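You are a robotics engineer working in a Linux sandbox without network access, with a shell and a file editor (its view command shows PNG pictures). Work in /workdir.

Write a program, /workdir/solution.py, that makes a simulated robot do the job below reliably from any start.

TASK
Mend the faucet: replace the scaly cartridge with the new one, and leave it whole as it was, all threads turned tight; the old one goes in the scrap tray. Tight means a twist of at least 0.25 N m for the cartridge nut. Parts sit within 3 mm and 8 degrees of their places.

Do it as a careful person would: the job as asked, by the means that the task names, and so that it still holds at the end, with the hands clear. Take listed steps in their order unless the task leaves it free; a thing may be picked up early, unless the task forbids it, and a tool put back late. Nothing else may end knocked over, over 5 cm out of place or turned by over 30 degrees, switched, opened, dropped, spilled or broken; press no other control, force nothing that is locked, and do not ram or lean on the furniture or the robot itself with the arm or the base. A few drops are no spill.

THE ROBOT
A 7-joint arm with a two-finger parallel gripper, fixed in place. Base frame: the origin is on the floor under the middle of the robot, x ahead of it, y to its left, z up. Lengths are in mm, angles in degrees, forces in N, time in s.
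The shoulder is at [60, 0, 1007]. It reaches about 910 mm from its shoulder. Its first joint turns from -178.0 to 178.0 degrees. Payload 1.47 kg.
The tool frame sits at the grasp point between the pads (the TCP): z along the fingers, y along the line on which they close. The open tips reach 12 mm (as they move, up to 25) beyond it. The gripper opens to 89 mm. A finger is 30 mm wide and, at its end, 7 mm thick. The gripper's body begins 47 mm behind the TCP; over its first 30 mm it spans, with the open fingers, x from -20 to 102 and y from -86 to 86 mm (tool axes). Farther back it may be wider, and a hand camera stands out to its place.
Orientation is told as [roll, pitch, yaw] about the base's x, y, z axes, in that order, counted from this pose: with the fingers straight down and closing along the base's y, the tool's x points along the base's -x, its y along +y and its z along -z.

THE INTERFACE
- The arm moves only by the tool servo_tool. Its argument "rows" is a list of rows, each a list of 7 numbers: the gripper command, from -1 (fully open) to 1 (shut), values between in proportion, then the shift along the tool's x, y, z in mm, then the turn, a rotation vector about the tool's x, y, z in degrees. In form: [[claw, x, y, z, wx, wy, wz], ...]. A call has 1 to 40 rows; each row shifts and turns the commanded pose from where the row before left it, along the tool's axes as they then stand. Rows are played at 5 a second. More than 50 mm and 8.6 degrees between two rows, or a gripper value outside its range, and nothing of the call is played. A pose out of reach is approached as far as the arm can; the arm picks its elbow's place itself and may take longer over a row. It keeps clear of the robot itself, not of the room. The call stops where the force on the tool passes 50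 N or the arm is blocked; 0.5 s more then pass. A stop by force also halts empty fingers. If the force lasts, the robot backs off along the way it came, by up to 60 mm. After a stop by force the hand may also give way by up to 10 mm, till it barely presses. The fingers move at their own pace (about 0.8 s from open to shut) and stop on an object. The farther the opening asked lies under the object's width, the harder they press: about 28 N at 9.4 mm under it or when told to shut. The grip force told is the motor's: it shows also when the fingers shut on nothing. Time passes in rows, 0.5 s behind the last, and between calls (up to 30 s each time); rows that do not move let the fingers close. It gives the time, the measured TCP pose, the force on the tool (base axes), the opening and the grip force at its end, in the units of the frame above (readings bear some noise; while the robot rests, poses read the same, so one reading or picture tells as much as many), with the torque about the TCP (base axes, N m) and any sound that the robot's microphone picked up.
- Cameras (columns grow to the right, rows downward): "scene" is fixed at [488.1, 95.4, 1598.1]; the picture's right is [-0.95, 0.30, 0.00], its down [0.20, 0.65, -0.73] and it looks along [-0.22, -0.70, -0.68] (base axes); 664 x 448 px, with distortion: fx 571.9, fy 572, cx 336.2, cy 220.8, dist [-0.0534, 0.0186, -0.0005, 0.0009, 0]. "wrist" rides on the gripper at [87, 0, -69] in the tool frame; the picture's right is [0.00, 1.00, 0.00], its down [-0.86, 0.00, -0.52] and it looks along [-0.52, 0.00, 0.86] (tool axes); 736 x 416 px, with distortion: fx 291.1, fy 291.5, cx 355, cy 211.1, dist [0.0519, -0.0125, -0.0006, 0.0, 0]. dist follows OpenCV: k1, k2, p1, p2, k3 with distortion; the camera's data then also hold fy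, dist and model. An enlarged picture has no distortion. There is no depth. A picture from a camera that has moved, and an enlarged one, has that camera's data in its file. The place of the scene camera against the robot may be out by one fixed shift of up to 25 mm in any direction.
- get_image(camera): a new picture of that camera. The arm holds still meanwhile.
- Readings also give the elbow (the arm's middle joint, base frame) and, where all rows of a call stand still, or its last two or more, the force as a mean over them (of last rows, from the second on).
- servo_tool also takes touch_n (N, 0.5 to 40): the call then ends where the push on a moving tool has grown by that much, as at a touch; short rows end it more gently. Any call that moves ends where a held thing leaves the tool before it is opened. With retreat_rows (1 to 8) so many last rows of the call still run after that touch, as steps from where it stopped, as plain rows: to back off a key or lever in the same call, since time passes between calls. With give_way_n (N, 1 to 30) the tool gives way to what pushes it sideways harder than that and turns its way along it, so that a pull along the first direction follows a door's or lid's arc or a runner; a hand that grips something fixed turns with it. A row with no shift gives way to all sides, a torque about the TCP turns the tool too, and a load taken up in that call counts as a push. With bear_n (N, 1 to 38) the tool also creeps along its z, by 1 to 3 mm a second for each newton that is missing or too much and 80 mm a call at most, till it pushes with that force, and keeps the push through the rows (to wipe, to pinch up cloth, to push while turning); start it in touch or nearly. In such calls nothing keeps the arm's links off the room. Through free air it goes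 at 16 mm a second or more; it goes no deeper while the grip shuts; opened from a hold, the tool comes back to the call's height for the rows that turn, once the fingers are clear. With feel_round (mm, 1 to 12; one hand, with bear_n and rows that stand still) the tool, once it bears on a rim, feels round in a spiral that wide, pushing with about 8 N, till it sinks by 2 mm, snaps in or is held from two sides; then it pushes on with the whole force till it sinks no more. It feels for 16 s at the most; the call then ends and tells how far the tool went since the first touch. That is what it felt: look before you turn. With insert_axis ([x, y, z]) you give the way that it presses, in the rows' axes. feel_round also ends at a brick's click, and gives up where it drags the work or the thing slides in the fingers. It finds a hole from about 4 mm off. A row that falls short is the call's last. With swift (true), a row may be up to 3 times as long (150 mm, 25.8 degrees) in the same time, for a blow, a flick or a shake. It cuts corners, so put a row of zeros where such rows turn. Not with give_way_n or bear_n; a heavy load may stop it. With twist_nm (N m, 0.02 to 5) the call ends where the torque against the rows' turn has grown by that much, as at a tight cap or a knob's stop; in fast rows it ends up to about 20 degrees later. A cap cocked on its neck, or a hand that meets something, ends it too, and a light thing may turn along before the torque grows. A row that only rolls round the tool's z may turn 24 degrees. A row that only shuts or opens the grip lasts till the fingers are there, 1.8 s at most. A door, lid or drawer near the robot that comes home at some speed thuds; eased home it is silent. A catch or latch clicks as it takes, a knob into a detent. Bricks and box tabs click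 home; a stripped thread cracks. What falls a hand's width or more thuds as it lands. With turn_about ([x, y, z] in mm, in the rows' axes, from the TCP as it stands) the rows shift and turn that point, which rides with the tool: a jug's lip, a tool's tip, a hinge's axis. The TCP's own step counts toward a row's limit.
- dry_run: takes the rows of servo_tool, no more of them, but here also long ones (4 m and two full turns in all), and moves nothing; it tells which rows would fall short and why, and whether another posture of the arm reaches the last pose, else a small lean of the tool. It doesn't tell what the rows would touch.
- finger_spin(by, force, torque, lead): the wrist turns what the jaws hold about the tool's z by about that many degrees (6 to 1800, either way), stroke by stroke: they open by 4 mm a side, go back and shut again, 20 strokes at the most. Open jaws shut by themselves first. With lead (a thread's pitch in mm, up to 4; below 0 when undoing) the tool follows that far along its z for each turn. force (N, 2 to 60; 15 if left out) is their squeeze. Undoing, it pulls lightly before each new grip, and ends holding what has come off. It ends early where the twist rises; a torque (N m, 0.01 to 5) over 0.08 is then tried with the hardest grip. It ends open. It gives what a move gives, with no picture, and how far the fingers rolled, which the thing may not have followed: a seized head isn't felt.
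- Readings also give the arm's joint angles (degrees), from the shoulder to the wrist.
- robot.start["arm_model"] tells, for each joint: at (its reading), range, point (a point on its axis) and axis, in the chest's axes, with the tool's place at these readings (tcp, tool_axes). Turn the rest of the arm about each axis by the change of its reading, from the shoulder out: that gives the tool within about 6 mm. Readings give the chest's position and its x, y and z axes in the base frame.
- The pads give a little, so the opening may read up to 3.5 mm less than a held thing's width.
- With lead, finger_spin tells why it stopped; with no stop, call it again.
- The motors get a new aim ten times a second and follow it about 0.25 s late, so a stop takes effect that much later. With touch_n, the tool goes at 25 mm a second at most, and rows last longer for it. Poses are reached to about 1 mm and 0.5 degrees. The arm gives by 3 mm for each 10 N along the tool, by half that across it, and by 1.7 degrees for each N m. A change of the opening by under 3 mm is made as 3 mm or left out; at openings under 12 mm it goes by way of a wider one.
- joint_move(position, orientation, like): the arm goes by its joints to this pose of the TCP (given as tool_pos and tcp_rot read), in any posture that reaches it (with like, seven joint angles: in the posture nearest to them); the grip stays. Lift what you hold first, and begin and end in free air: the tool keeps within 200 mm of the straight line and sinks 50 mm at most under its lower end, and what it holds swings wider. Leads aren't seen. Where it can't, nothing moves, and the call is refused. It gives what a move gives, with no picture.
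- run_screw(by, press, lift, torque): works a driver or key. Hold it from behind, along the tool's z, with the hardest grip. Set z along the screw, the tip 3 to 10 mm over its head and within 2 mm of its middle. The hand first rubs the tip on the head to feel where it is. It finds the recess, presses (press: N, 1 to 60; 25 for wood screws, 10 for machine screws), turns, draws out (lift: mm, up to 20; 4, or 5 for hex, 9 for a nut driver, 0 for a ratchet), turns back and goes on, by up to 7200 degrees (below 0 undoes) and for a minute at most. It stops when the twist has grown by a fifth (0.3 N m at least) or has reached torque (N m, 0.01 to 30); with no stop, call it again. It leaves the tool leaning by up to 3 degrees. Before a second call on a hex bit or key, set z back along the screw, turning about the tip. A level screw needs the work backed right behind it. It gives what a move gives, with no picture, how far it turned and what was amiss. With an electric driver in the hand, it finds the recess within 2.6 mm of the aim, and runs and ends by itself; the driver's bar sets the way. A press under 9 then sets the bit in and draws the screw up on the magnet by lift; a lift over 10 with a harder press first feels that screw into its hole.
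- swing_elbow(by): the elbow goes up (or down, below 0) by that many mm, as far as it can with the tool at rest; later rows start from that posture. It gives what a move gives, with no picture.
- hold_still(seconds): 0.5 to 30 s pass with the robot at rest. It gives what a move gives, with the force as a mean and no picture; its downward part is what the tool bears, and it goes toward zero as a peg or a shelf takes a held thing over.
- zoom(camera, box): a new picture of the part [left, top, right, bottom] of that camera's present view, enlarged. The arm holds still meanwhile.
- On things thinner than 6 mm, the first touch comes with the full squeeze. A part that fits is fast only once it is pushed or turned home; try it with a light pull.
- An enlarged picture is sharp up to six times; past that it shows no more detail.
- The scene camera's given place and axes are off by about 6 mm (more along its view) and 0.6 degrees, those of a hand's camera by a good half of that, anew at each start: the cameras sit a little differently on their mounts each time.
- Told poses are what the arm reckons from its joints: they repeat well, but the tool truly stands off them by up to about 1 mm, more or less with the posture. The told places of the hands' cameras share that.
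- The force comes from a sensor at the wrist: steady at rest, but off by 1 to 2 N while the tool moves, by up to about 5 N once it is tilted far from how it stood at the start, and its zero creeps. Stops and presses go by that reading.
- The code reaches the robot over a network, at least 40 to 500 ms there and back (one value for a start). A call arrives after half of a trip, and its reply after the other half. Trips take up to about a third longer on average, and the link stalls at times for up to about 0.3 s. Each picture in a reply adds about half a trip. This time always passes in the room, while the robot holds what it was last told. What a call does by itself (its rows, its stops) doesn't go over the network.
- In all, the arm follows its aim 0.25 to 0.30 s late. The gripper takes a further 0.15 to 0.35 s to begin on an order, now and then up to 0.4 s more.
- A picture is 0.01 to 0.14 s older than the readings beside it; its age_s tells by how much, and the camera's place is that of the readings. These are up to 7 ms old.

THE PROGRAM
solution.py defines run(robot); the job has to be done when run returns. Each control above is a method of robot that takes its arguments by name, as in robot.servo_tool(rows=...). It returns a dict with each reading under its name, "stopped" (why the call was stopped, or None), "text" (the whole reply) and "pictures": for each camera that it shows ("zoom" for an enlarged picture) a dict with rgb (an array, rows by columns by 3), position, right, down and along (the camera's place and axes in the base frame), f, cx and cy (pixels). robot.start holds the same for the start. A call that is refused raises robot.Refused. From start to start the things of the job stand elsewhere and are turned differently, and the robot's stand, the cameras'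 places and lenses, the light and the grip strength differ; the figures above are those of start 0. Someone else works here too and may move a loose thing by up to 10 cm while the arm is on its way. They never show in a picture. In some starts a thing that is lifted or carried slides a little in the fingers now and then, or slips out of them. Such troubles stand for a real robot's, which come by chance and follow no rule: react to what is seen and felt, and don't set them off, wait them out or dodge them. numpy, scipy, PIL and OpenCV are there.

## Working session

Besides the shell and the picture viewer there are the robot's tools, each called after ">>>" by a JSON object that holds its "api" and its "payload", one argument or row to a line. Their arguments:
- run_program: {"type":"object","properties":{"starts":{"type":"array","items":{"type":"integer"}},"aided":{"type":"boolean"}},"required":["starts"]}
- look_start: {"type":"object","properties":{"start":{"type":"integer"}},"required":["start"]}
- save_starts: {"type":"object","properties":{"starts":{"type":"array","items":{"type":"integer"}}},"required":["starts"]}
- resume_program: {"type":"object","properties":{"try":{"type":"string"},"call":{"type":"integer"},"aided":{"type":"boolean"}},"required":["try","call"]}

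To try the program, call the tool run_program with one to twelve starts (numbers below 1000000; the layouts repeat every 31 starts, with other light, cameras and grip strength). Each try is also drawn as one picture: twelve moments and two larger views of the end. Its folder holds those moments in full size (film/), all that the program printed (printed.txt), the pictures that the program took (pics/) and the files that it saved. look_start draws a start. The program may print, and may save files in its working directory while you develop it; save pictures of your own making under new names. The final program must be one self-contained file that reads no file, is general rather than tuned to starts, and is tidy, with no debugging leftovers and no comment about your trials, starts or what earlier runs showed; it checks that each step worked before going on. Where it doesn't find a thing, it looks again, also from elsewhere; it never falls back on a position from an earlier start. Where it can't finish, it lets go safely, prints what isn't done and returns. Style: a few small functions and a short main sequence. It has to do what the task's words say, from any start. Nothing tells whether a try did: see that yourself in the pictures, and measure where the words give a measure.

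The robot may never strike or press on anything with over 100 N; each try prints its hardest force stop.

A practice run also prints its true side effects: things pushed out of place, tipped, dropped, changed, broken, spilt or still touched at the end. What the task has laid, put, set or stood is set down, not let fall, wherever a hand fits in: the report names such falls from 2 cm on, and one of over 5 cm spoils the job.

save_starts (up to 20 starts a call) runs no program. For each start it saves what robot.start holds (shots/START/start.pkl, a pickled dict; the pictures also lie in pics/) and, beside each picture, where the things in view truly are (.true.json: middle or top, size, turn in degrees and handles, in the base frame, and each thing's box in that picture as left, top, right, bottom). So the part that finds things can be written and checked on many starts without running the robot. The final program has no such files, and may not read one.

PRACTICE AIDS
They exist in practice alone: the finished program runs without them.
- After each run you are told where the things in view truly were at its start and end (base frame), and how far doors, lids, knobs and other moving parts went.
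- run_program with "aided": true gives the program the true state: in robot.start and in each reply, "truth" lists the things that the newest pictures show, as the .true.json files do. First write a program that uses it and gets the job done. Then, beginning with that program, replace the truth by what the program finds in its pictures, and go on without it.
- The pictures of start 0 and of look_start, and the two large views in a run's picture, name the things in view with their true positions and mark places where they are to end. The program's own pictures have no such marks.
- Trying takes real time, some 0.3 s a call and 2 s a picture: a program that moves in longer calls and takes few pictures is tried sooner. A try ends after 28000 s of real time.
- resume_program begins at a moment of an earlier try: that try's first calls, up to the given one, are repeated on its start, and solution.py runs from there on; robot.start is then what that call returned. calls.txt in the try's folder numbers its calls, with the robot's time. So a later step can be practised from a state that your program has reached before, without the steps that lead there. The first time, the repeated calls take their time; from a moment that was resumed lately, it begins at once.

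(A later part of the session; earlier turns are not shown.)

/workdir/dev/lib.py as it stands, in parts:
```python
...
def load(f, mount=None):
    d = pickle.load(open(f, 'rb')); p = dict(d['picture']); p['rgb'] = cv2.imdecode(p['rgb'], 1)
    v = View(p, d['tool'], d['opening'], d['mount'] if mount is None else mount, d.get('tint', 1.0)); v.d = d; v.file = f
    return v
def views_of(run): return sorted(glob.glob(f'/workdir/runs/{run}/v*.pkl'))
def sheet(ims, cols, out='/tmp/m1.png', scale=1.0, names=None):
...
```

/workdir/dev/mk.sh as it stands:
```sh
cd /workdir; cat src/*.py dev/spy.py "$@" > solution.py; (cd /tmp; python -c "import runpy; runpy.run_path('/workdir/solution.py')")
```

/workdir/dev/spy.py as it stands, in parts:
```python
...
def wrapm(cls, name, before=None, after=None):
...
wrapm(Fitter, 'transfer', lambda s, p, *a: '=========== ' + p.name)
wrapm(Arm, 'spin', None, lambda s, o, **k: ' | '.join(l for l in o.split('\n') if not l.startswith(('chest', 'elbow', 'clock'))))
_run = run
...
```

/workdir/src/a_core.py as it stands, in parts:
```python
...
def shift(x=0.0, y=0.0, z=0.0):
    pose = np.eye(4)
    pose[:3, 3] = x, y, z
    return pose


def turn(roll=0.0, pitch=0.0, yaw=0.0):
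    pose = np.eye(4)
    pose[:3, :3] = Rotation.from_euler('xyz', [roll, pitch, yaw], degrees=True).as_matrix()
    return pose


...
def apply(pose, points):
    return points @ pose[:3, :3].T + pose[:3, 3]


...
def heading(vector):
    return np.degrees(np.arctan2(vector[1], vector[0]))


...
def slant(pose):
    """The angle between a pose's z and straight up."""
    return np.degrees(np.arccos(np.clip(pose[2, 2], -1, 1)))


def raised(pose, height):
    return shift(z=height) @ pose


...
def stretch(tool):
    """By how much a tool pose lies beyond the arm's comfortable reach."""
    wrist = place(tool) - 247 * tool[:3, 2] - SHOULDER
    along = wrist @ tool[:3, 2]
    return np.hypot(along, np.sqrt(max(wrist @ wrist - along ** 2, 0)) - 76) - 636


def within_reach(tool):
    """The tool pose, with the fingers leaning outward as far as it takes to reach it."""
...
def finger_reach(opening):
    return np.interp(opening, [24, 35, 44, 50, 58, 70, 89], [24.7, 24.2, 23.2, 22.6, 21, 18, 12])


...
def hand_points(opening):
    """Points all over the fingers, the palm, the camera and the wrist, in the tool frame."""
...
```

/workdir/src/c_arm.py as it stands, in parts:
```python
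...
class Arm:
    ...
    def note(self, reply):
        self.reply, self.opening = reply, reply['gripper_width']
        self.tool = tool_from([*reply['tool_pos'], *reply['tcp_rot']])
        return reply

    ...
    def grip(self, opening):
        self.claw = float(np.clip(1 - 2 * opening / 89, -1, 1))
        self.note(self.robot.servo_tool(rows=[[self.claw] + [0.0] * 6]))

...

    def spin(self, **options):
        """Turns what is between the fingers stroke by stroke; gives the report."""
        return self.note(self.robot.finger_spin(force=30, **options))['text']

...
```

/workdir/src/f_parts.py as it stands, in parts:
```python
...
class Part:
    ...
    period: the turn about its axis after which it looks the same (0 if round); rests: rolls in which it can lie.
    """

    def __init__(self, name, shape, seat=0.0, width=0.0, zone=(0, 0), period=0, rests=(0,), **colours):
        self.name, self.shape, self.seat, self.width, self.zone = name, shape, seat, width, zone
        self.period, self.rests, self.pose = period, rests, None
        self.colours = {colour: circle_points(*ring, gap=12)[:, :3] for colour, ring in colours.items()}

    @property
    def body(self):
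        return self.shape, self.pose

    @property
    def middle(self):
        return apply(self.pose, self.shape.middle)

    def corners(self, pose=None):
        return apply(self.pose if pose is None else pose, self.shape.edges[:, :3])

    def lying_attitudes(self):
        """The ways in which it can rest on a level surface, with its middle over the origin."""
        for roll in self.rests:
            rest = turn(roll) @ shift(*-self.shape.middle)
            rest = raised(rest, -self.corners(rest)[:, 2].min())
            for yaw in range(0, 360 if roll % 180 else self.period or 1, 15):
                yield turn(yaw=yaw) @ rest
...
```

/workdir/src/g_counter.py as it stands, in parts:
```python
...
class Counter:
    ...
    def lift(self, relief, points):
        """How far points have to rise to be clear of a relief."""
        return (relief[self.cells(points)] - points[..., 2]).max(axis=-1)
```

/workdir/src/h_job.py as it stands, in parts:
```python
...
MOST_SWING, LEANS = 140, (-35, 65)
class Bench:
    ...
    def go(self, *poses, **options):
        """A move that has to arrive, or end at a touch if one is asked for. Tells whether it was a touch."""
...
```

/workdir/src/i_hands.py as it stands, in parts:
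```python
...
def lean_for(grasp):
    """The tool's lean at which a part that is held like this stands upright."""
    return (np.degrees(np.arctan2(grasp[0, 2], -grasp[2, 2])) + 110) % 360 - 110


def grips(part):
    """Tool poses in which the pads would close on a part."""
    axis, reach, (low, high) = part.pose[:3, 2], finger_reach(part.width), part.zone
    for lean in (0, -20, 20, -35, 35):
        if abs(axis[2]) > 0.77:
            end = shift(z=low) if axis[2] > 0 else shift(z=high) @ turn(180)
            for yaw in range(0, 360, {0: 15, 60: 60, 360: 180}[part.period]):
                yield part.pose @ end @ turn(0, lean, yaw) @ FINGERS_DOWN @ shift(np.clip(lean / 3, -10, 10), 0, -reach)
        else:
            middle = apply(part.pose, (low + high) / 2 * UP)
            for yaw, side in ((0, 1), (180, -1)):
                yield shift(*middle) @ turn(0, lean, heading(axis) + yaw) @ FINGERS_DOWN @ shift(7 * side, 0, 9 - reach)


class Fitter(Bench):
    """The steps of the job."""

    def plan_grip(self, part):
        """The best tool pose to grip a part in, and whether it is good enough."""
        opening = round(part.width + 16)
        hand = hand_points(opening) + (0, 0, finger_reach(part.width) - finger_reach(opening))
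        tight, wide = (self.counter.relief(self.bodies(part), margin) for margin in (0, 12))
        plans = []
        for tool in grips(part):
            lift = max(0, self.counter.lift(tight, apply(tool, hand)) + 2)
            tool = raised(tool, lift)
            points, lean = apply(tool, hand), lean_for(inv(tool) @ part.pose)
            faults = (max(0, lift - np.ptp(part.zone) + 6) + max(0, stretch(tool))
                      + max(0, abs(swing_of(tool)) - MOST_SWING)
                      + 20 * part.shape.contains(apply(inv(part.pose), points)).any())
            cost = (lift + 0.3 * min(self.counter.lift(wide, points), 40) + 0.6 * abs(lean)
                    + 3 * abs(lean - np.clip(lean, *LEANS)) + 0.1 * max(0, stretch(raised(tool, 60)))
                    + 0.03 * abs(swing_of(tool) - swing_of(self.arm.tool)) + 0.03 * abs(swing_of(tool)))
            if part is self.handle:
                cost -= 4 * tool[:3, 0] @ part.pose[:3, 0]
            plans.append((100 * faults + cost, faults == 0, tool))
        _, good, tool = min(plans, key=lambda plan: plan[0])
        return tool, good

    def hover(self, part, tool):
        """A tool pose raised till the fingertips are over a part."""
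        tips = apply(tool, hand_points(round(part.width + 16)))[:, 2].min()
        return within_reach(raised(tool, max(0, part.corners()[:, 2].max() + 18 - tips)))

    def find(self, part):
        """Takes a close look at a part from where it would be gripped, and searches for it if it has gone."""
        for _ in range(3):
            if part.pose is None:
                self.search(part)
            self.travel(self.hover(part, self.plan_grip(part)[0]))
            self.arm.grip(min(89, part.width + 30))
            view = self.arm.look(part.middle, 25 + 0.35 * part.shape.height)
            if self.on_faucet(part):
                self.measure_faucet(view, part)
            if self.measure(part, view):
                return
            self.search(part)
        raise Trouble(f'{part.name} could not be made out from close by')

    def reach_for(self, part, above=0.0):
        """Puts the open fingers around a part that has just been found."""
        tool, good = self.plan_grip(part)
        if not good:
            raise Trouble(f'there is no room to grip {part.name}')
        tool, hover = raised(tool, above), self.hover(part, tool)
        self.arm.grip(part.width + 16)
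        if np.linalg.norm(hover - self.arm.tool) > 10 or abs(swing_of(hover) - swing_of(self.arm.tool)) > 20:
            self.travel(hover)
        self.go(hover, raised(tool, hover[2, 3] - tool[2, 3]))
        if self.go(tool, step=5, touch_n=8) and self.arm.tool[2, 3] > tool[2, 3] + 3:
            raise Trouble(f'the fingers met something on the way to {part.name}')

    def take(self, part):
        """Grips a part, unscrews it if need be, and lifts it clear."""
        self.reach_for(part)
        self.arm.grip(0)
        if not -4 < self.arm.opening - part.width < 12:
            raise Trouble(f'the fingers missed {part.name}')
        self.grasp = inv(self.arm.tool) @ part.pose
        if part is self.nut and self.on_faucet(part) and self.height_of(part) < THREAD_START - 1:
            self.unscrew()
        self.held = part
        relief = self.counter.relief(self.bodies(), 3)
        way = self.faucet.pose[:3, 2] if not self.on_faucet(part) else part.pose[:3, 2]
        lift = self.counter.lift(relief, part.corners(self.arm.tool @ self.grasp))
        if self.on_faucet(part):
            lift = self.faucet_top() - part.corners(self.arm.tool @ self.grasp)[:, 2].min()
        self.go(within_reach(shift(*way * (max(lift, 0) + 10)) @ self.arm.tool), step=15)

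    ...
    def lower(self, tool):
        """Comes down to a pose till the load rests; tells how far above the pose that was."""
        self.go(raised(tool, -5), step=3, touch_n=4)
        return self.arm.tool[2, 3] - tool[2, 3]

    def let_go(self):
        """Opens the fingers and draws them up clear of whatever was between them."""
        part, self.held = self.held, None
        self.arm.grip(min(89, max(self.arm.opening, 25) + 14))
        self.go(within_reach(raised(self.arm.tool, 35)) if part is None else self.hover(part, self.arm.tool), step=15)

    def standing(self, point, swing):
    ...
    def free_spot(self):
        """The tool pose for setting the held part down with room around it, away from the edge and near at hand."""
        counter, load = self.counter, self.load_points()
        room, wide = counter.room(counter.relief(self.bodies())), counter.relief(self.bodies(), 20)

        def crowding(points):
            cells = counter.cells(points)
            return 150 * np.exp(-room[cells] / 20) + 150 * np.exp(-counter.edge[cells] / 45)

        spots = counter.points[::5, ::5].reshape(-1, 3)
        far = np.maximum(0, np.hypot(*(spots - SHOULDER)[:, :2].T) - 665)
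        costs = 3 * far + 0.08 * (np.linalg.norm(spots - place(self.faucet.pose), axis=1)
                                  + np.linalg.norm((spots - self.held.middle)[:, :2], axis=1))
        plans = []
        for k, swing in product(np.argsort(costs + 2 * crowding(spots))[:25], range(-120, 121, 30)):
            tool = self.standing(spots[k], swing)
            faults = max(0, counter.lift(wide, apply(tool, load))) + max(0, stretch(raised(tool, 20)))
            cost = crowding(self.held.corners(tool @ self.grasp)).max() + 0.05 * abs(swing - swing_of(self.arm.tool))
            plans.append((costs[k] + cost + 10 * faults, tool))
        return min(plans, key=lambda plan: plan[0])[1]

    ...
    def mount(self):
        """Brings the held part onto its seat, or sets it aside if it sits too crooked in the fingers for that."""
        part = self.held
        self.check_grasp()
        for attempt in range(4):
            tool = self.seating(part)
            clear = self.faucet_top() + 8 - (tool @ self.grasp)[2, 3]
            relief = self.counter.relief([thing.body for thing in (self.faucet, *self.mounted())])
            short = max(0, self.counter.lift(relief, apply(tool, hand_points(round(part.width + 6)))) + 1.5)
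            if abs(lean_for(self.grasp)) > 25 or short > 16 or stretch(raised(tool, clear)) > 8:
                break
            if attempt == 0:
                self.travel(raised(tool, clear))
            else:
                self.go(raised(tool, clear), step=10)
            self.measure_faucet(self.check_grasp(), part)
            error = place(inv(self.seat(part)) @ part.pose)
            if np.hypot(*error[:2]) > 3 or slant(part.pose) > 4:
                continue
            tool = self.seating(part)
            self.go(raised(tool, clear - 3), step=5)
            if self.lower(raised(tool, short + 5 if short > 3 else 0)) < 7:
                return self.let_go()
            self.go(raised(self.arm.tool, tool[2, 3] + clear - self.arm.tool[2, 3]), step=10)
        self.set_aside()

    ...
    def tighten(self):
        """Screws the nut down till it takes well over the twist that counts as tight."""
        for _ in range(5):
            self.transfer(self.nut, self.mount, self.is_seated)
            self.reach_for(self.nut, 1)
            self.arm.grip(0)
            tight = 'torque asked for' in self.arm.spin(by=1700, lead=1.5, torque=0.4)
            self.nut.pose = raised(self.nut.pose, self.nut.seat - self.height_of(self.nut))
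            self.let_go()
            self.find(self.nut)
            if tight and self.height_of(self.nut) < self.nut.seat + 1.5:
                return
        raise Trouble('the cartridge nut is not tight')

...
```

```bash
cd /workdir; python - <<'E'
import re
def sub(f,a,b,n=1):
    s=open(f).read(); assert s.count(a)>=1,(f,a); assert n==0 or s.count(a)==n,(f,a,s.count(a)); open(f,'w').write(s.replace(a,b))
H='src/i_hands.py'; P='src/f_parts.py'; J='src/h_job.py'
s=open(H).read()
a=s.index('def grips(part):'); b=s.index('class Fitter')
s=s[:a]+'''def grips(part):
    """Tool poses in which the pads would close on a part, be it upright, upside down or on its side."""
    axis, reach, has_lever = part.pose[:3, 2], finger_reach(part.span), part.period == 360
    for lean in (0, -20, 20, -35, 35):
        if part.lies:
            waist = apply(part.pose, (-4 if has_lever else 19) * UP)
            for yaw in (0, 180):
                yield shift(*waist) @ turn(0, lean, heading(axis) + yaw) @ FINGERS_DOWN @ shift(z=9 - reach)
        else:
            end = shift(z=part.zone[0]) if axis[2] > 0 else shift(z=10.5) @ turn(180, 0, 90 * has_lever)
            for yaw in range(0, 360, 180 if has_lever else part.period or 15):
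                yield part.pose @ end @ turn(0, lean, yaw) @ FINGERS_DOWN @ shift(np.clip(lean / 3, -10, 10), 0, -reach)


'''+s[b:]
open(H,'w').write(s)
sub(H,"opening = round(part.width + 16)\n        hand = hand_points(opening) + (0, 0, finger_reach(part.width) - finger_reach(opening))",
      "opening = round(part.span + 16)\n        hand = hand_points(opening) + (0, 0, finger_reach(part.span) - finger_reach(opening))")
sub(H,"faults = (max(0, lift - np.ptp(part.zone) + 6) + max(0, stretch(tool))",
      "faults = (max(0, lift - (np.ptp(part.zone) - 6 if slant(part.pose) < 40 else 5)) + max(0, stretch(tool))")
sub(H,"tips = apply(tool, hand_points(round(part.width + 16)))","tips = apply(tool, hand_points(round(part.span + 16)))")
sub(H,"self.arm.grip(min(89, part.width + 30))","self.arm.grip(part.span + 30)")
sub(H,"self.arm.grip(part.width + 16)","self.arm.grip(part.span + 16)")
sub(H,"if not -4 < self.arm.opening - part.width < 12:","if not -6 < self.arm.opening - part.span < 7:")
sub(H,'''        self.go(within_reach(raised(self.arm.tool, 35)) if part is None else self.hover(part, self.arm.tool), step=15)
''','''        back = self.arm.tool @ shift(z=-35 if part is None or slant(part.pose) > 10 else 0)
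        self.go(within_reach(back), within_reach(back) if part is None else self.hover(part, back), step=10)
''')
sub(H,"faults = max(0, counter.lift(wide, apply(tool, load))) + max(0, stretch(raised(tool, 20)))",
      "faults = (max(0, counter.lift(wide, apply(tool, load))) + max(0, stretch(raised(tool, 20)))\n                      + max(0, abs(swing) - 135 + 1.3 * min(lean_for(self.grasp), LEANS[1])))")
sub(H,'''            if self.lower(raised(tool, short + 5 if short > 3 else 0)) < 7:
                return self.let_go()
''','''            if self.lower(raised(tool, short + 5 if short > 3 else 0)) > 4:
                self.arm.feel_round()
            if self.arm.tool[2, 3] < tool[2, 3] + short + 4:
                return self.let_go()
''')
sub(H,'''            tight = 'torque asked for' in self.arm.spin(by=1700, lead=1.5, torque=0.4)
''','''            tight = any('torque asked for' in self.arm.spin(by=900, lead=1.5, torque=0.4) for _ in range(3))
''')
sub('src/c_arm.py','''    def spin(self''','''    def feel_round(self):
        """Feels for the hole with a load that has come to rest on a rim."""
        self.note(self.robot.servo_tool(rows=[[self.claw] + [0.0] * 6] * 2, bear_n=6, feel_round=3))

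    def spin(self''')
sub(P,'''    def corners(self''','''    @property
    def lies(self):
        return abs(self.pose[2, 2]) < 0.77

    @property
    def span(self):
        """The width between the pads when it is gripped in its present attitude."""
        return self.width if self.pose[2, 2] > 0.77 else max(self.width, 2 * self.shape.outer[0, 0])

    def corners(self''')
sub('dev/spy.py',"wrapm(Arm, 'spin', None,","wrapm(Arm, 'feel_round', None, lambda s, o: ' | '.join(l for l in s.reply['text'].split('\\n') if l.startswith(('the tool went', 'stopped', 'tool_pos'))))\nwrapm(Arm, 'spin', None,")
sub('dev/spy.py',"if not l.startswith(('chest', 'elbow', 'clock'))","if l.startswith(('tool_pos', 'fingers rolled', 'stopped', 'heard', 'strokes'))")
E
sh dev/mk.sh
```

```text
(no output)
```

>>> {"api": "run_program", "payload": {
  "starts": [2,3,5,7,8,11,13,20],
  "aided": true
}}

```text
start 2: the program ran to its end; ended at 538 s after 199 calls; force stops 0; side effects: none; picture: runs/024_start2/film.png
truly, at the start (base frame, mm): new cartridge middle [354.0, -535.0, 860.0], turned 24.0 degrees; faucet handle middle [493.0, -475.0, 983.0], turned -135.0 degrees; cover ring middle [470.0, -498.0, 960.0], turned -135.0 degrees; mixer scrap top [265.0, -652.0, 824.0], turned -62.0 degrees; spare faucet body middle [491.0, -478.0, 886.0], turned -135.0 degrees
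truly, at the end (base frame, mm): faucet handle middle [494.0, -476.0, 984.0], turned -136.0 degrees; cover ring middle [470.0, -498.0, 960.0], turned 165.0 degrees; scaly cartridge middle [268.0, -650.0, 864.0], turned -156.0 degrees; mixer scrap top [265.0, -652.0, 824.0], turned -62.0 degrees; spare faucet body middle [490.0, -478.0, 886.0], turned -135.0 degrees; lipstick cap middle [651.0, -537.0, 871.0], turned -135.0 degrees; towel tongs middle [507.0, -655.0, 828.0], turned -135.0 degrees; lipstick middle [651.0, -537.0, 853.0], turned -135.0 degrees; sprung arm of the tongs middle [516.0, -684.0, 828.0], turned to 12.0 degrees (shut 0.0, open 12.0); makeup sponge middle [711.0, -498.0, 834.0]; scrap tray middle [265.0, -652.0, 831.0], turned -62.0 degrees; hair dryer middle [585.0, -827.0, 853.0], turned -135.0 degrees; straightener arm middle [724.0, -716.0, 872.0], turned to -9.0 degrees (shut -9.0, open 0.0); hair dryer switch middle [553.0, -867.0, 872.0], slid to 0.0 (shut 0.0, open 18.0)
truly, parts that move: sprung arm of the tongs turns from 0 (shut) to 12 (open) degrees: 12 at the start, 12 to 12 on the way, 12 at the end; straightener arm turns from -9 (shut) to 0 (open) degrees: -9 at the start, -9 to -9 on the way, -9 at the end; hair dryer switch slides from 0 (shut) to 18 (open) mm: 0 at the start, 0 to 0 on the way, 0 at the end; makeup mirror head turns from 0 (shut) to 35 (open) degrees: -0 at the start, -0 to -0 on the way, -0 at the end
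The faucet is mended and the old cartridge is in the scrap tray.

start 3: the program ran to its end; ended at 528 s after 204 calls; force stops 0; side effects: none; picture: runs/024_start3/film.png
truly, at the start (base frame, mm): new cartridge middle [453.0, -269.0, 860.0], turned 37.0 degrees; faucet handle middle [564.0, -334.0, 983.0], turned -135.0 degrees; cover ring middle [541.0, -357.0, 960.0], turned -135.0 degrees; mixer scrap top [392.0, -474.0, 824.0], turned 123.0 degrees; scrap tray middle [392.0, -474.0, 831.0], turned 123.0 degrees
truly, at the end (base frame, mm): faucet handle middle [564.0, -334.0, 983.0], turned -134.0 degrees; cover ring middle [541.0, -357.0, 960.0], turned 58.0 degrees; scaly cartridge middle [392.0, -473.0, 864.0], turned -160.0 degrees; mixer scrap top [392.0, -474.0, 824.0], turned 123.0 degrees; spare faucet body middle [561.0, -337.0, 886.0], turned -135.0 degrees; lipstick cap middle [721.0, -396.0, 871.0], turned -135.0 degrees; towel tongs middle [578.0, -514.0, 828.0], turned -135.0 degrees; lipstick middle [721.0, -396.0, 853.0], turned -135.0 degrees; sprung arm of the tongs middle [586.0, -543.0, 828.0], turned to 12.0 degrees (shut 0.0, open 12.0); scrap tray middle [392.0, -474.0, 831.0], turned 123.0 degrees; hair dryer middle [656.0, -685.0, 853.0], turned -135.0 degrees; straightener arm middle [794.0, -575.0, 872.0], turned to -9.0 degrees (shut -9.0, open 0.0); hair dryer switch middle [624.0, -726.0, 872.0], slid to 0.0 (shut 0.0, open 18.0)
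truly, parts that move: sprung arm of the tongs turns from 0 (shut) to 12 (open) degrees: 12 at the start, 12 to 12 on the way, 12 at the end; straightener arm turns from -9 (shut) to 0 (open) degrees: -9 at the start, -9 to -9 on the way, -9 at the end; makeup mirror head turns from 0 (shut) to 35 (open) degrees: -0 at the start, -0 to -0 on the way, -0 at the end; hair dryer switch slides from 0 (shut) to 18 (open) mm: 0 at the start, 0 to 0 on the way, 0 at the end
The faucet is mended and the old cartridge is in the scrap tray.

start 5: the program ran to its end; ended at 594 s after 199 calls; force stops 0; side effects: none; picture: runs/024_start5/film.png
truly, at the start (base frame, mm): new cartridge middle [433.0, -360.0, 860.0], turned 129.0 degrees; faucet handle middle [529.0, -440.0, 983.0], turned -135.0 degrees; cover ring middle [506.0, -463.0, 960.0], turned -135.0 degrees; mixer scrap top [375.0, -548.0, 824.0], turned 21.0 degrees; spare faucet body middle [526.0, -443.0, 886.0], turned -135.0 degrees
truly, at the end (base frame, mm): faucet handle middle [530.0, -442.0, 983.0], turned -139.0 degrees; cover ring middle [506.0, -463.0, 960.0], turned -133.0 degrees; scaly cartridge middle [373.0, -545.0, 864.0], turned -152.0 degrees; mixer scrap top [375.0, -548.0, 824.0], turned 21.0 degrees; spare faucet body middle [526.0, -443.0, 886.0], turned -134.0 degrees; lipstick cap middle [686.0, -502.0, 871.0], turned -135.0 degrees; towel tongs middle [542.0, -620.0, 828.0], turned -135.0 degrees; scrap tray middle [375.0, -548.0, 831.0], turned 21.0 degrees; lipstick middle [686.0, -502.0, 853.0], turned -135.0 degrees; sprung arm of the tongs middle [551.0, -649.0, 828.0], turned to 12.0 degrees (shut 0.0, open 12.0); makeup sponge middle [746.0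, -463.0, 834.0]; face cream lid middle [820.0, -566.0, 866.0], turned -135.0 degrees; hair dryer middle [621.0, -791.0, 853.0], turned -135.0 degrees; straightener arm middle [759.0, -681.0, 872.0], turned to -9.0 degrees (shut -9.0, open 0.0); face cream jar middle [820.0, -566.0, 844.0], turned -135.0 degrees; hair dryer switch middle [588.0, -832.0, 872.0], slid to 0.0 (shut 0.0, open 18.0)
truly, parts that move: sprung arm of the tongs turns from 0 (shut) to 12 (open) degrees: 12 at the start, 12 to 12 on the way, 12 at the end; straightener arm turns from -9 (shut) to 0 (open) degrees: -9 at the start, -9 to -9 on the way, -9 at the end; right bench drawer slides from 0 (shut) to 400 (open) mm: 0 at the start, 0 to 0 on the way, 0 at the end; hair dryer switch slides from 0 (shut) to 18 (open) mm: 0 at the start, 0 to 0 on the way, 0 at the end
The faucet is mended and the old cartridge is in the scrap tray.

start 7: the program ran to its end; ended at 515 s after 209 calls; force stops 0; side effects: none; picture: runs/024_start7/film.png
truly, at the start (base frame, mm): new cartridge middle [229.0, -400.0, 860.0], turned -121.0 degrees; faucet handle middle [423.0, -405.0, 983.0], turned -135.0 degrees; cover ring middle [400.0, -428.0, 960.0], turned -135.0 degrees; mixer scrap top [256.0, -581.0, 824.0], turned -117.0 degrees; spare faucet body middle [420.0, -407.0, 886.0], turned -135.0 degrees
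truly, at the end (base frame, mm): faucet handle middle [424.0, -406.0, 983.0], turned -137.0 degrees; cover ring middle [400.0, -428.0, 960.0], turned -133.0 degrees; scaly cartridge middle [260.0, -575.0, 864.0], turned -160.0 degrees; mixer scrap top [256.0, -581.0, 824.0], turned -117.0 degrees; spare faucet body middle [420.0, -407.0, 886.0], turned -135.0 degrees; lipstick cap middle [580.0, -467.0, 871.0], turned -135.0 degrees; towel tongs middle [436.0, -585.0, 828.0], turned -135.0 degrees; lipstick middle [580.0, -467.0, 853.0], turned -135.0 degrees; sprung arm of the tongs middle [445.0, -614.0, 828.0], turned to 12.0 degrees (shut 0.0, open 12.0); scrap tray middle [256.0, -581.0, 831.0], turned -117.0 degrees; straightener arm middle [653.0, -646.0, 872.0], turned to -9.0 degrees (shut -9.0, open 0.0); hair dryer middle [515.0, -756.0, 853.0], turned -135.0 degrees; hair dryer switch middle [482.0, -797.0, 872.0], slid to 0.0 (shut 0.0, open 18.0)
truly, parts that move: sprung arm of the tongs turns from 0 (shut) to 12 (open) degrees: 12 at the start, 12 to 12 on the way, 12 at the end; straightener arm turns from -9 (shut) to 0 (open) degrees: -9 at the start, -9 to -9 on the way, -9 at the end; makeup mirror head turns from 0 (shut) to 35 (open) degrees: -0 at the start, -0 to -0 on the way, -0 at the end; hair dryer switch slides from 0 (shut) to 18 (open) mm: 0 at the start, 0 to 0 on the way, 0 at the end
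The faucet is mended and the old cartridge is in the scrap tray.

start 8: the program ran to its end; ended at 914 s after 221 calls; force stops 0; side effects: none; picture: runs/024_start8/film.png
truly, at the start (base frame, mm): new cartridge middle [260.0, -438.0, 860.0], turned -160.0 degrees; faucet handle middle [458.0, -440.0, 983.0], turned -135.0 degrees; cover ring middle [435.0, -463.0, 960.0], turned -135.0 degrees; mixer scrap top [243.0, -606.0, 824.0], turned 137.0 degrees
truly, at the end (base frame, mm): new cartridge middle [441.0, -466.0, 950.0], turned -144.0 degrees; faucet handle middle [617.0, -316.0, 834.0], turned -123.0 degrees; cartridge nut middle [524.0, -297.0, 830.0], turned -22.0 degrees; cover ring middle [376.0, -584.0, 828.0], turned -126.0 degrees; scaly cartridge middle [247.0, -599.0, 864.0], turned -167.0 degrees; mixer scrap top [243.0, -606.0, 824.0], turned 137.0 degrees; spare faucet body middle [460.0, -445.0, 886.0], turned -131.0 degrees; lipstick cap middle [615.0, -502.0, 871.0], turned -135.0 degrees; lipstick middle [615.0, -502.0, 853.0], turned -135.0 degrees; towel tongs middle [472.0, -620.0, 828.0], turned -135.0 degrees; sprung arm of the tongs middle [480.0, -649.0, 828.0], turned to 12.0 degrees (shut 0.0, open 12.0); makeup sponge middle [675.0, -463.0, 834.0]; scrap tray middle [243.0, -606.0, 831.0], turned 137.0 degrees; face cream lid middle [750.0, -566.0, 866.0], turned -135.0 degrees; straightener arm middle [688.0, -681.0, 872.0], turned to -9.0 degrees (shut -9.0, open 0.0); hair dryer middle [550.0, -791.0, 853.0], turned -135.0 degrees
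truly, parts that move: sprung arm of the tongs turns from 0 (shut) to 12 (open) degrees: 12 at the start, 12 to 12 on the way, 12 at the end; straightener arm turns from -9 (shut) to 0 (open) degrees: -9 at the start, -9 to -9 on the way, -9 at the end; hair dryer switch slides from 0 (shut) to 18 (open) mm: 0 at the start, 0 to 0 on the way, 0 at the end
Stopped, as the new cartridge: there is no room to grip the new cartridge. Not done: put in the new cartridge; screw the nut tight; snap the cover ring on; put the handle on
[188 t863] TROUBLE in reach_for: there is no room to grip the new cartridge
[193 t870] TROUBLE in reach_for: there is no room to grip the new cartridge
[198 t877] TROUBLE in reach_for: there is no room to grip the new cartridge
[203 t885] TROUBLE in reach_for: there is no room to grip the new cartridge
[208 t893] TROUBLE in reach_for: there is no room to grip the new cartridge
[213 t901] TROUBLE in reach_for: there is no room to grip the new cartridge
[218 t908] TROUBLE in reach_for: there is no room to grip the new cartridge
[220 t912] TROUBLE in transfer: the new cartridge: there is no room to grip the new cartridge

start 11: the program ran to its end; ended at 533 s after 209 calls; force stops 0; side effects: none; picture: runs/024_start11/film.png
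truly, at the start (base frame, mm): new cartridge middle [432.0, -376.0, 860.0], turned 132.0 degrees; faucet handle middle [529.0, -440.0, 983.0], turned -135.0 degrees; cover ring middle [506.0, -463.0, 960.0], turned -135.0 degrees; mixer scrap top [355.0, -566.0, 824.0], turned -165.0 degrees; spare faucet body middle [526.0, -443.0, 886.0], turned -135.0 degrees
truly, at the end (base frame, mm): faucet handle middle [529.0, -441.0, 983.0], turned -137.0 degrees; cover ring middle [506.0, -463.0, 960.0], turned 174.0 degrees; scaly cartridge middle [356.0, -565.0, 864.0], turned -152.0 degrees; mixer scrap top [355.0, -566.0, 824.0], turned -165.0 degrees; spare faucet body middle [526.0, -443.0, 886.0], turned -135.0 degrees; lipstick cap middle [686.0, -502.0, 871.0], turned -135.0 degrees; towel tongs middle [542.0, -620.0, 828.0], turned -135.0 degrees; lipstick middle [686.0, -502.0, 853.0], turned -135.0 degrees; scrap tray middle [355.0, -566.0, 831.0], turned -165.0 degrees; sprung arm of the tongs middle [551.0, -649.0, 828.0], turned to 12.0 degrees (shut 0.0, open 12.0); makeup sponge middle [746.0, -463.0, 834.0]; face cream lid middle [820.0, -566.0, 866.0], turned -135.0 degrees; hair dryer middle [621.0, -791.0, 853.0], turned -135.0 degrees; straightener arm middle [759.0, -681.0, 872.0], turned to -9.0 degrees (shut -9.0, open 0.0); face cream jar middle [820.0, -566.0, 844.0], turned -135.0 degrees; hair dryer switch middle [588.0, -832.0, 872.0], slid to 0.0 (shut 0.0, open 18.0)
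truly, parts that move: sprung arm of the tongs turns from 0 (shut) to 12 (open) degrees: 12 at the start, 12 to 12 on the way, 12 at the end; straightener arm turns from -9 (shut) to 0 (open) degrees: -9 at the start, -9 to -9 on the way, -9 at the end; right bench drawer slides from 0 (shut) to 400 (open) mm: 0 at the start, 0 to 0 on the way, 0 at the end; hair dryer switch slides from 0 (shut) to 18 (open) mm: 0 at the start, 0 to 0 on the way, 0 at the end
The faucet is mended and the old cartridge is in the scrap tray.

start 13: the program ran to its end; ended at 522 s after 162 calls; force stops 0; side effects: none; picture: runs/024_start13/film.png
truly, at the start (base frame, mm): new cartridge middle [238.0, -427.0, 860.0], turned 94.0 degrees; faucet handle middle [387.0, -440.0, 983.0], turned -135.0 degrees; cover ring middle [364.0, -463.0, 960.0], turned -135.0 degrees; mixer scrap top [175.0, -551.0, 824.0], turned -110.0 degrees
truly, at the end (base frame, mm): new cartridge middle [238.0, -427.0, 860.0], turned 94.0 degrees; faucet handle middle [564.0, -317.0, 834.0], turned -125.0 degrees; cartridge nut middle [468.0, -297.0, 830.0], turned -7.0 degrees; cover ring middle [290.0, -599.0, 828.0], turned -129.0 degrees; scaly cartridge middle [364.0, -462.0, 950.0], turned -58.0 degrees; mixer scrap top [175.0, -551.0, 824.0], turned -110.0 degrees; spare faucet body middle [384.0, -443.0, 886.0], turned -135.0 degrees; lipstick cap middle [545.0, -502.0, 871.0], turned -135.0 degrees; towel tongs middle [401.0, -620.0, 828.0], turned -135.0 degrees; lipstick middle [545.0, -502.0, 853.0], turned -135.0 degrees; sprung arm of the tongs middle [410.0, -649.0, 828.0], turned to 12.0 degrees (shut 0.0, open 12.0); scrap tray middle [175.0, -551.0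, 831.0], turned -110.0 degrees; makeup sponge middle [605.0, -463.0, 834.0]; face cream lid middle [679.0, -566.0, 866.0], turned -135.0 degrees; straightener arm middle [618.0, -681.0, 872.0], turned to -9.0 degrees (shut -9.0, open 0.0); hair dryer middle [479.0, -791.0, 853.0], turned -135.0 degrees
truly, parts that move: sprung arm of the tongs turns from 0 (shut) to 12 (open) degrees: 12 at the start, 12 to 12 on the way, 12 at the end; straightener arm turns from -9 (shut) to 0 (open) degrees: -9 at the start, -9 to -9 on the way, -9 at the end; right bench drawer slides from 0 (shut) to 400 (open) mm: 0 at the start, 0 to 0 on the way, 0 at the end; hair dryer switch slides from 0 (shut) to 18 (open) mm: 0 at the start, 0 to 0 on the way, 0 at the end
Stopped, as the old cartridge: there is no room to grip the old cartridge. Not done: put the old cartridge in the tray; put in the new cartridge; screw the nut tight; snap the cover ring on; put the handle on
[129 t467] TROUBLE in reach_for: there is no room to grip the old cartridge
[134 t475] TROUBLE in reach_for: there is no room to grip the old cartridge
[139 t482] TROUBLE in reach_for: there is no room to grip the old cartridge
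[144 t491] TROUBLE in reach_for: there is no room to grip the old cartridge
[149 t499] TROUBLE in reach_for: there is no room to grip the old cartridge
[154 t507] TROUBLE in reach_for: there is no room to grip the old cartridge
[159 t516] TROUBLE in reach_for: there is no room to grip the old cartridge
[161 t520] TROUBLE in transfer: the old cartridge: there is no room to grip the old cartridge

start 20: the program ran to its end; ended at 597 s after 221 calls; force stops 0; side effects: none; picture: runs/024_start20/film.png
truly, at the start (base frame, mm): new cartridge middle [341.0, -453.0, 860.0], turned -145.0 degrees; faucet handle middle [493.0, -405.0, 983.0], turned -135.0 degrees; cover ring middle [470.0, -428.0, 960.0], turned -135.0 degrees; mixer scrap top [375.0, -567.0, 824.0], turned -65.0 degrees; spare faucet body middle [491.0, -407.0, 886.0], turned -135.0 degrees; scrap tray middle [375.0, -567.0, 831.0], turned -65.0 degrees
truly, at the end (base frame, mm): faucet handle middle [495.0, -407.0, 983.0], turned -139.0 degrees; cover ring middle [470.0, -428.0, 960.0], turned -131.0 degrees; scaly cartridge middle [377.0, -567.0, 864.0], turned -149.0 degrees; mixer scrap top [375.0, -567.0, 824.0], turned -65.0 degrees; spare faucet body middle [490.0, -407.0, 886.0], turned -135.0 degrees; lipstick cap middle [651.0, -467.0, 871.0], turned -135.0 degrees; towel tongs middle [507.0, -585.0, 828.0], turned -135.0 degrees; lipstick middle [651.0, -467.0, 853.0], turned -135.0 degrees; scrap tray middle [375.0, -567.0, 831.0], turned -65.0 degrees; sprung arm of the tongs middle [516.0, -614.0, 828.0], turned to 12.0 degrees (shut 0.0, open 12.0); straightener arm middle [724.0, -646.0, 872.0], turned to -9.0 degrees (shut -9.0, open 0.0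); hair dryer middle [585.0, -756.0, 853.0], turned -135.0 degrees
truly, parts that move: sprung arm of the tongs turns from 0 (shut) to 12 (open) degrees: 12 at the start, 12 to 12 on the way, 12 at the end; straightener arm turns from -9 (shut) to 0 (open) degrees: -9 at the start, -9 to -9 on the way, -9 at the end; hair dryer switch slides from 0 (shut) to 18 (open) mm: 0 at the start, 0 to 0 on the way, 0 at the end
The faucet is mended and the old cartridge is in the scrap tray.
```

```bash
cd /workdir; cat > dev/lg.sh <<'E'
# usage: lg.sh run from to  (compact log)
awk -v a=$2 -v b=$3 '{n=substr($1,2)+0; if(n>=a&&n<=b) print}' /workdir/runs/$1/log.txt | grep -v "^\S* \S* \(reach_for\|let_go\|find \|recover\)" | sed 's/ \+/ /g; s/\[ /[/g; s/ \]/]/g' | if [ -z "$4" ]; then grep -v "go ->.*[0-9] *$"; else cat; fi | cut -c1-190
E
grep -h TROUBLE runs/024_*/log.txt | grep -v "no room" | head -30; sh dev/lg.sh 024_start13 90 125; echo; sh dev/lg.sh 024_start8 110 185
```

```text
[83 t298] TROUBLE in take: the cartridge nut did not come off
[84 t338] TROUBLE in take: the cartridge nut did not come off
[98 t439] TROUBLE in take: the cartridge nut did not come off
[111 t648] TROUBLE in take: the cartridge nut did not come off
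[93 t315] measure_faucet -> 0.31 [362.74 -462.66 824.86] 44.6
[93 t315] measure -> the cartridge nut v93 True first 0.67 best 0.67 n1 [1. 0.3 127.8] slant 0.6 yaw 113 | err [-0.8 1.2 -0.3] true slant 0
[93 t315] take the cartridge nut
[98 t397] spin -> tool_pos: [363.7, -463.4, 981.2] | fingers rolled: -950.0 | strokes: 6
[99 t415] spin -> tool_pos: [363.7, -462.6, 986.5] | fingers rolled: -170.0 | strokes: 2 | stopped: it has come off its thread and is still held
[101 t418] set_aside 
[102 t418] measure -> the cartridge nut v102 True first 0.85 best 0.85 n1 HELD lean -0.1 [-0.7 -0.3 189.8] slant 0.1 yaw -27 | err [-1.5 -1.4 -0.3] true slant 0
[104 t425] measure -> the cartridge nut v104 True first 0.87 best 0.87 n1 HELD lean -0.1 [189.6 44. 31.8] slant 0.2 yaw -36 | err [-1.1 -1.2 -1.4] true slant 0
[111 t437] measure -> the cartridge nut v111 True first 0.91 best 0.91 n1 [189.8 45.5 4.6] slant 0.3 yaw -37 | err [-2. -0. -0.6] true slant 0
[111 t437] transfer =========== the old cartridge
[114 t443] measure_faucet -> 0.29 [362.74 -462.66 824.86] 44.6
[114 t443] measure -> the old cartridge v114 True first 0.65 best 0.65 n1 [-0.5 1.4 124.] slant 0.1 yaw 45 | err [-2.6 -0. -1.1] true slant 0
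[114 t443] take the old cartridge
[114 t443] TROUBLE in reach_for: there is no room to grip the old cartridge
[119 t451] measure_faucet -> 0.31 [362.74 -462.66 824.86] 44.6
[119 t451] measure -> the old cartridge v119 True first 0.66 best 0.66 n1 [-0.9 1.6 123.6] slant 0.4 yaw 45 | err [-3. -0.2 -1.6] true slant 0
[119 t451] take the old cartridge
[119 t451] TROUBLE in reach_for: there is no room to grip the old cartridge
[124 t459] measure_faucet -> 0.30 [362.74 -462.66 824.86] 44.6
[124 t459] measure -> the old cartridge v124 True first 0.66 best 0.66 n1 [-0.9 1.6 123.4] slant 0.4 yaw 46 | err [-3. -0.2 -1.7] true slant 0
[124 t459] take the old cartridge
[124 t459] TROUBLE in reach_for: there is no room to grip the old cartridge

[110 t608] spin -> tool_pos: [443.4, -470.6, 995.6] | fingers rolled: -116.0 | strokes: 4 | stopped: it turns too hard, or the strokes slip, at about 0.15 N m
[111 t648] spin -> tool_pos: [441.7, -468.7, 997.5] | fingers rolled: -205.0 | strokes: 5 | stopped: it turns too hard, or the strokes slip, at about 0.13 N m
[111 t648] TROUBLE in take: the cartridge nut did not come off
[116 t655] measure_faucet -> 0.17 [434.42 -462.94 824.57] 44.7
[116 t655] measure -> the cartridge nut v116 True first 0.80 best 0.80 n1 [2.2 -5.1 131.2] slant 1.1 yaw 107 | err [-1.5 1. -1.2] true slant 0
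[116 t655] take the cartridge nut
[121 t707] spin -> tool_pos: [440.9, -466.9, 981.9] | fingers rolled: -147.0 | strokes: 5 | stopped: it turns too hard, or the strokes slip, at about 0.98 N m
[122 t750] spin -> tool_pos: [441.8, -466.2, 988.2] | fingers rolled: -402.0 | strokes: 6 | stopped: it has come off its thread and is still held
[124 t752] set_aside 
[125 t752] measure -> the cartridge nut v125 True first 0.86 best 0.86 n1 HELD lean -0.2 [3.4 -8.4 189.6] slant 1.7 yaw -150 | err [0.7 0.4 -0.9] true slant 2
[127 t758] measure -> the cartridge nut v127 True first 0.91 best 0.91 n1 HELD lean -0.1 [180.5 55.5 32.9] slant 0.6 yaw -174 | err [-0.2 0.4 -0.6] true slant 0
[134 t769] measure -> the cartridge nut v134 True first 0.92 best 0.92 n1 [180.2 56.3 5.1] slant 0.2 yaw -173 | err [-1. 0.8 -0.3] true slant 0
[134 t769] transfer =========== the old cartridge
[137 t775] measure_faucet -> 0.20 [434.42 -462.94 824.57] 44.7
[137 t775] measure -> the old cartridge v137 True first 0.19 best 0.58 n15 [2.8 -5.8 125.3] slant 0.9 yaw 45 | err [-0.5 0.9 -0.1] true slant 0
[137 t775] take the old cartridge
[142 t784] discard 
[143 t784] measure -> the old cartridge v143 True first 0.69 best 0.69 n1 HELD lean -1.8 [3.7 -5.4 178.9] slant 0.5 yaw 43 | err [-1.1 1.8 -1.5] true slant 0
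[145 t789] see_tray -> [-235.6 32.3 0.3] true [243.0, -606.0, 824.0] [244.14 -605.53 824.87]
[146 t793] go -> 1 [-227.7 33.7 73.3] sw 30 err [-0.3 -1.1 -5.8 -0.4 -0.3 0.1] F [0.0, 1.2, 1.2] w 24.4 TOUCH 
[151 t799] measure -> the old cartridge v151 True first 0.65 best 0.65 n1 [-227.9 36.4 38.4] slant 0.2 yaw 31 | err [-0.2 1.8 -1.] true slant 0
[151 t799] transfer =========== the new cartridge
[154 t804] measure -> the new cartridge v154 True first 0.77 best 0.77 n1 [-105.9 141.2 34.6] slant 0.2 yaw 8 | err [-0.1 1. -0.8] true slant 0
[154 t804] take the new cartridge
[159 t812] mount 
[160 t812] measure -> the new cartridge v160 True first 0.76 best 0.76 n1 HELD lean -0.3 [-104.8 141.8 47.6] slant 0.6 yaw 8 | err [-0.8 1.3 -1.8] true slant 0
[162 t818] measure -> the new cartridge v162 True first 0.74 best 0.74 n1 HELD lean -0.3 [-0.1 -1.1 179.1] slant 0.2 yaw 23 | err [-0.9 1.2 -1.4] true slant 0
[162 t818] measure_faucet -> 0.18 [434.42 -462.94 824.57] 44.7
[164 t821] go -> 1 [-0.5 -1.3 185.1] sw 14 err [0.5 -0.2 -27.4 -0.1 -0.4 -0.] F [0.0, 1.1, 1.3] w 24.8 TOUCH 
[165 t828] feel_round -> tool_pos: [439.7, -465.8, 977.7] | the tool went since the first touch: [4.7, -1.7, -32.2] | stopped in row 2: it sank and bears again, or is held from two sides; th
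[170 t835] measure_faucet -> 0.26 [434.42 -462.94 824.57] 44.7
[170 t835] measure -> the new cartridge v170 False first 0.10 best 0.31 n15 [0.2 -0.5 166.] slant 0.4 yaw 23 | err [-6.1 2.8 40.5] true slant 0
[170 t835] search the new cartridge
[173 t840] measure_faucet -> 0.30 [434.42 -462.94 824.57] 44.7
[174 t840] measure -> the new cartridge v174 False first 0.37 best 0.69 n29 [-246.9 41.1 16.5] slant 88.0 yaw -60 | err [-211.1 -141.3 -109.] true slant 0
[175 t840] measure -> the new cartridge v175 True first 0.12 best 0.55 n15 [2.5 -6.7 135.6] slant 1.0 yaw 47 | err [-0.1 0. 10.1] true slant 0
[178 t849] measure_faucet -> 0.27 [434.42 -462.94 824.57] 44.7
[178 t849] measure -> the new cartridge v178 True first 0.19 best 0.59 n15 [2.9 -5.9 125.1] slant 1.1 yaw 47 | err [-0.4 0.9 -0.3] true slant 0
[178 t849] take the new cartridge
[178 t849] TROUBLE in reach_for: there is no room to grip the new cartridge
[183 t856] measure_faucet -> 0.17 [434.42 -462.94 824.57] 44.7
[183 t856] measure -> the new cartridge v183 True first 0.61 best 0.61 n15 [3.1 -6.1 124.4] slant 0.0 yaw 47 | err [-0.1 0.9 -1.] true slant 0
[183 t856] take the new cartridge
[183 t856] TROUBLE in reach_for: there is no room to grip the new cartridge
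```

```bash
cd /workdir; grep -h "set_up ->" runs/024_*/log.txt; sh dev/lg.sh 024_start8 0 110 | grep -v "HELD\|====\|take\|set_aside"; python - <<'E'
exec(open('/workdir/dev/lib.py').read())
fs=views_of('024_start8')[4:22]
vs=[load(f) for f in fs]
sheet([v.rgb for v in vs],4,names=[f[-8:] for f in fs],scale=0.55)
E
```

```text
[35 t36]   set_up -> mount [ 5.53 -0.06 -7.42  0.17  0.18 -0.03] faucet [ 506.12 -464.03  819.89] turn 0.6
[35 t46]   set_up -> mount [ 2.05 -5.32  4.52  0.26  0.06  0.37] faucet [ 362.74 -462.66  824.86] turn 0.6
[35 t40]   set_up -> mount [-0.75 -0.69  0.82  0.22 -0.06  0.06] faucet [ 469.28 -498.11  819.62] turn 1.2
[38 t47]   set_up -> mount [ 3.21  0.53 -0.24 -0.26  0.19  0.1 ] faucet [ 469.85 -428.65  819.48] turn 0.6
[38 t41]   set_up -> mount [ 2.   -3.99 -3.92  0.19  0.24  0.67] faucet [ 539.62 -357.33  820.87] turn 1.3
[35 t51]   set_up -> mount [ 2.27 -2.53 -2.8  -0.1   0.24  0.21] faucet [ 504.61 -463.63  821.  ] turn 1.0
[35 t39]   set_up -> mount [ 3.92  0.53 -3.03 -0.02  0.17  0.44] faucet [ 400.76 -426.99  824.46] turn 1.4
[35 t42]   set_up -> mount [-4.41 -1.16  2.55  0.23 -0.16  0.13] faucet [ 434.62 -461.69  824.87] turn 0.5
[31 t30] see_tray -> [-228.6 35.1 -0.] true [243.0, -606.0, 824.0] [247.67 -597.83 824.87]
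[31 t30] search the new cartridge
[34 t42] measure_faucet -> 0.29 [434.62 -461.69 824.87] 44.8
[35 t42] measure -> the new cartridge v35 True first 0.77 best 0.77 n1 [-106.2 140.2 35.1] slant 0.1 yaw 8 | err [0.5 1. -0.] true slant 0
[35 t42] set_up -> mount [-4.41 -1.16 2.55 0.23 -0.16 0.13] faucet [434.62 -461.69 824.87] turn 0.5
[38 t53] measure_faucet -> 0.28 [434.62 -461.69 824.87] 44.8
[38 t53] measure -> the handle v38 True first 0.86 best 0.86 n1 [-0.4 -0.4 158.4] slant 2.6 yaw 46 | err [-0.8 1. -1.1] true slant 2
[53 t77] measure -> the handle v53 True first 0.85 best 0.85 n1 [200.4 -31.1 8.3] slant 0.5 yaw 58 | err [-0.8 0.8 -1.] true slant 0
[56 t83] measure_faucet -> 0.26 [434.62 -461.69 824.87] 44.8
[56 t83] measure -> the cover ring v56 True first 0.77 best 0.77 n1 [-0.7 -0.8 134.] slant 0.2 yaw 49 | err [-0.3 0.2 -1.2] true slant 0
[62 t96] go -> 1 [-0.7 -1.1 206.4] sw 11 err [0.2 -0.4 -0.2 0.1 0. -0.] F [0.2, 0.4, -0.1] w 48.8 pop
[72 t110] measure -> the cover ring v72 True first 0.87 best 0.87 n1 [-127.3 -43.7 1.8] slant 0.2 yaw 63 | err [-0.9 1.6 -1.3] true slant 0
[75 t115] measure_faucet -> 0.38 [434.62 -461.69 824.87] 44.8
[75 t115] measure -> the cartridge nut v75 True first 0.78 best 0.78 n1 [-0.1 0.1 127.4] slant 0.4 yaw 75 | err [-0.5 1.3 -0.8] true slant 0
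[81 t163] spin -> tool_pos: [442.7, -452.7, 991.5] | fingers rolled: -74.0 | strokes: 3 | stopped: the grip shut on nothing
[82 t202] spin -> tool_pos: [437.4, -458.8, 999.8] | fingers rolled: -264.0 | strokes: 5 | stopped: it turns too hard, or the strokes slip, at about 0.18 N m
[83 t268] spin -> tool_pos: [437.0, -457.6, 1007.2] | fingers rolled: -870.0 | strokes: 6
[84 t338] spin -> tool_pos: [439.5, -456.4, 1014.0] | fingers rolled: -601.0 | strokes: 6 | stopped: it turns too hard, or the strokes slip, at about 0.04 N m
[89 t347] measure_faucet -> 0.45 [434.42 -462.94 824.57] 44.7
[89 t347] measure -> the cartridge nut v89 True first 0.37 best 0.90 n15 [0.8 0.3 127.6] slant 1.1 yaw 102 | err [-0.2 0.8 -0.8] true slant 0
[95 t396] spin -> tool_pos: [422.5, -457.1, 990.5] | fingers rolled: -79.0 | strokes: 3 | stopped: the grip shut on nothing
[96 t422] spin -> tool_pos: [423.8, -478.1, 993.8] | fingers rolled: -99.0 | strokes: 3 | stopped: the grip shut on nothing
[97 t437] spin -> tool_pos: [423.3, -478.4, 992.7] | fingers rolled: -1.0 | strokes: 1 | stopped: the grip shut on nothing
[98 t439] spin -> tool_pos: [423.3, -478.4, 992.6] | fingers rolled: 0.0 | strokes: 0 | stopped: the jaws are shut, and hold nothing
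[103 t447] measure_faucet -> 0.27 [434.42 -462.94 824.57] 44.7
[103 t447] measure -> the cartridge nut v103 True first 0.26 best 0.76 n15 [2.9 -4.7 128.2] slant 6.0 yaw 104 | err [-1.2 1.8 -1.2] true slant 0
[108 t525] spin -> tool_pos: [441.1, -467.7, 984.1] | fingers rolled: -840.0 | strokes: 6
[109 t582] spin -> tool_pos: [442.1, -471.3, 994.0] | fingers rolled: -363.0 | strokes: 4 | stopped: the grip shut on nothing
[110 t608] spin -> tool_pos: [443.4, -470.6, 995.6] | fingers rolled: -116.0 | strokes: 4 | stopped: it turns too hard, or the strokes slip, at about 0.15 N m
```

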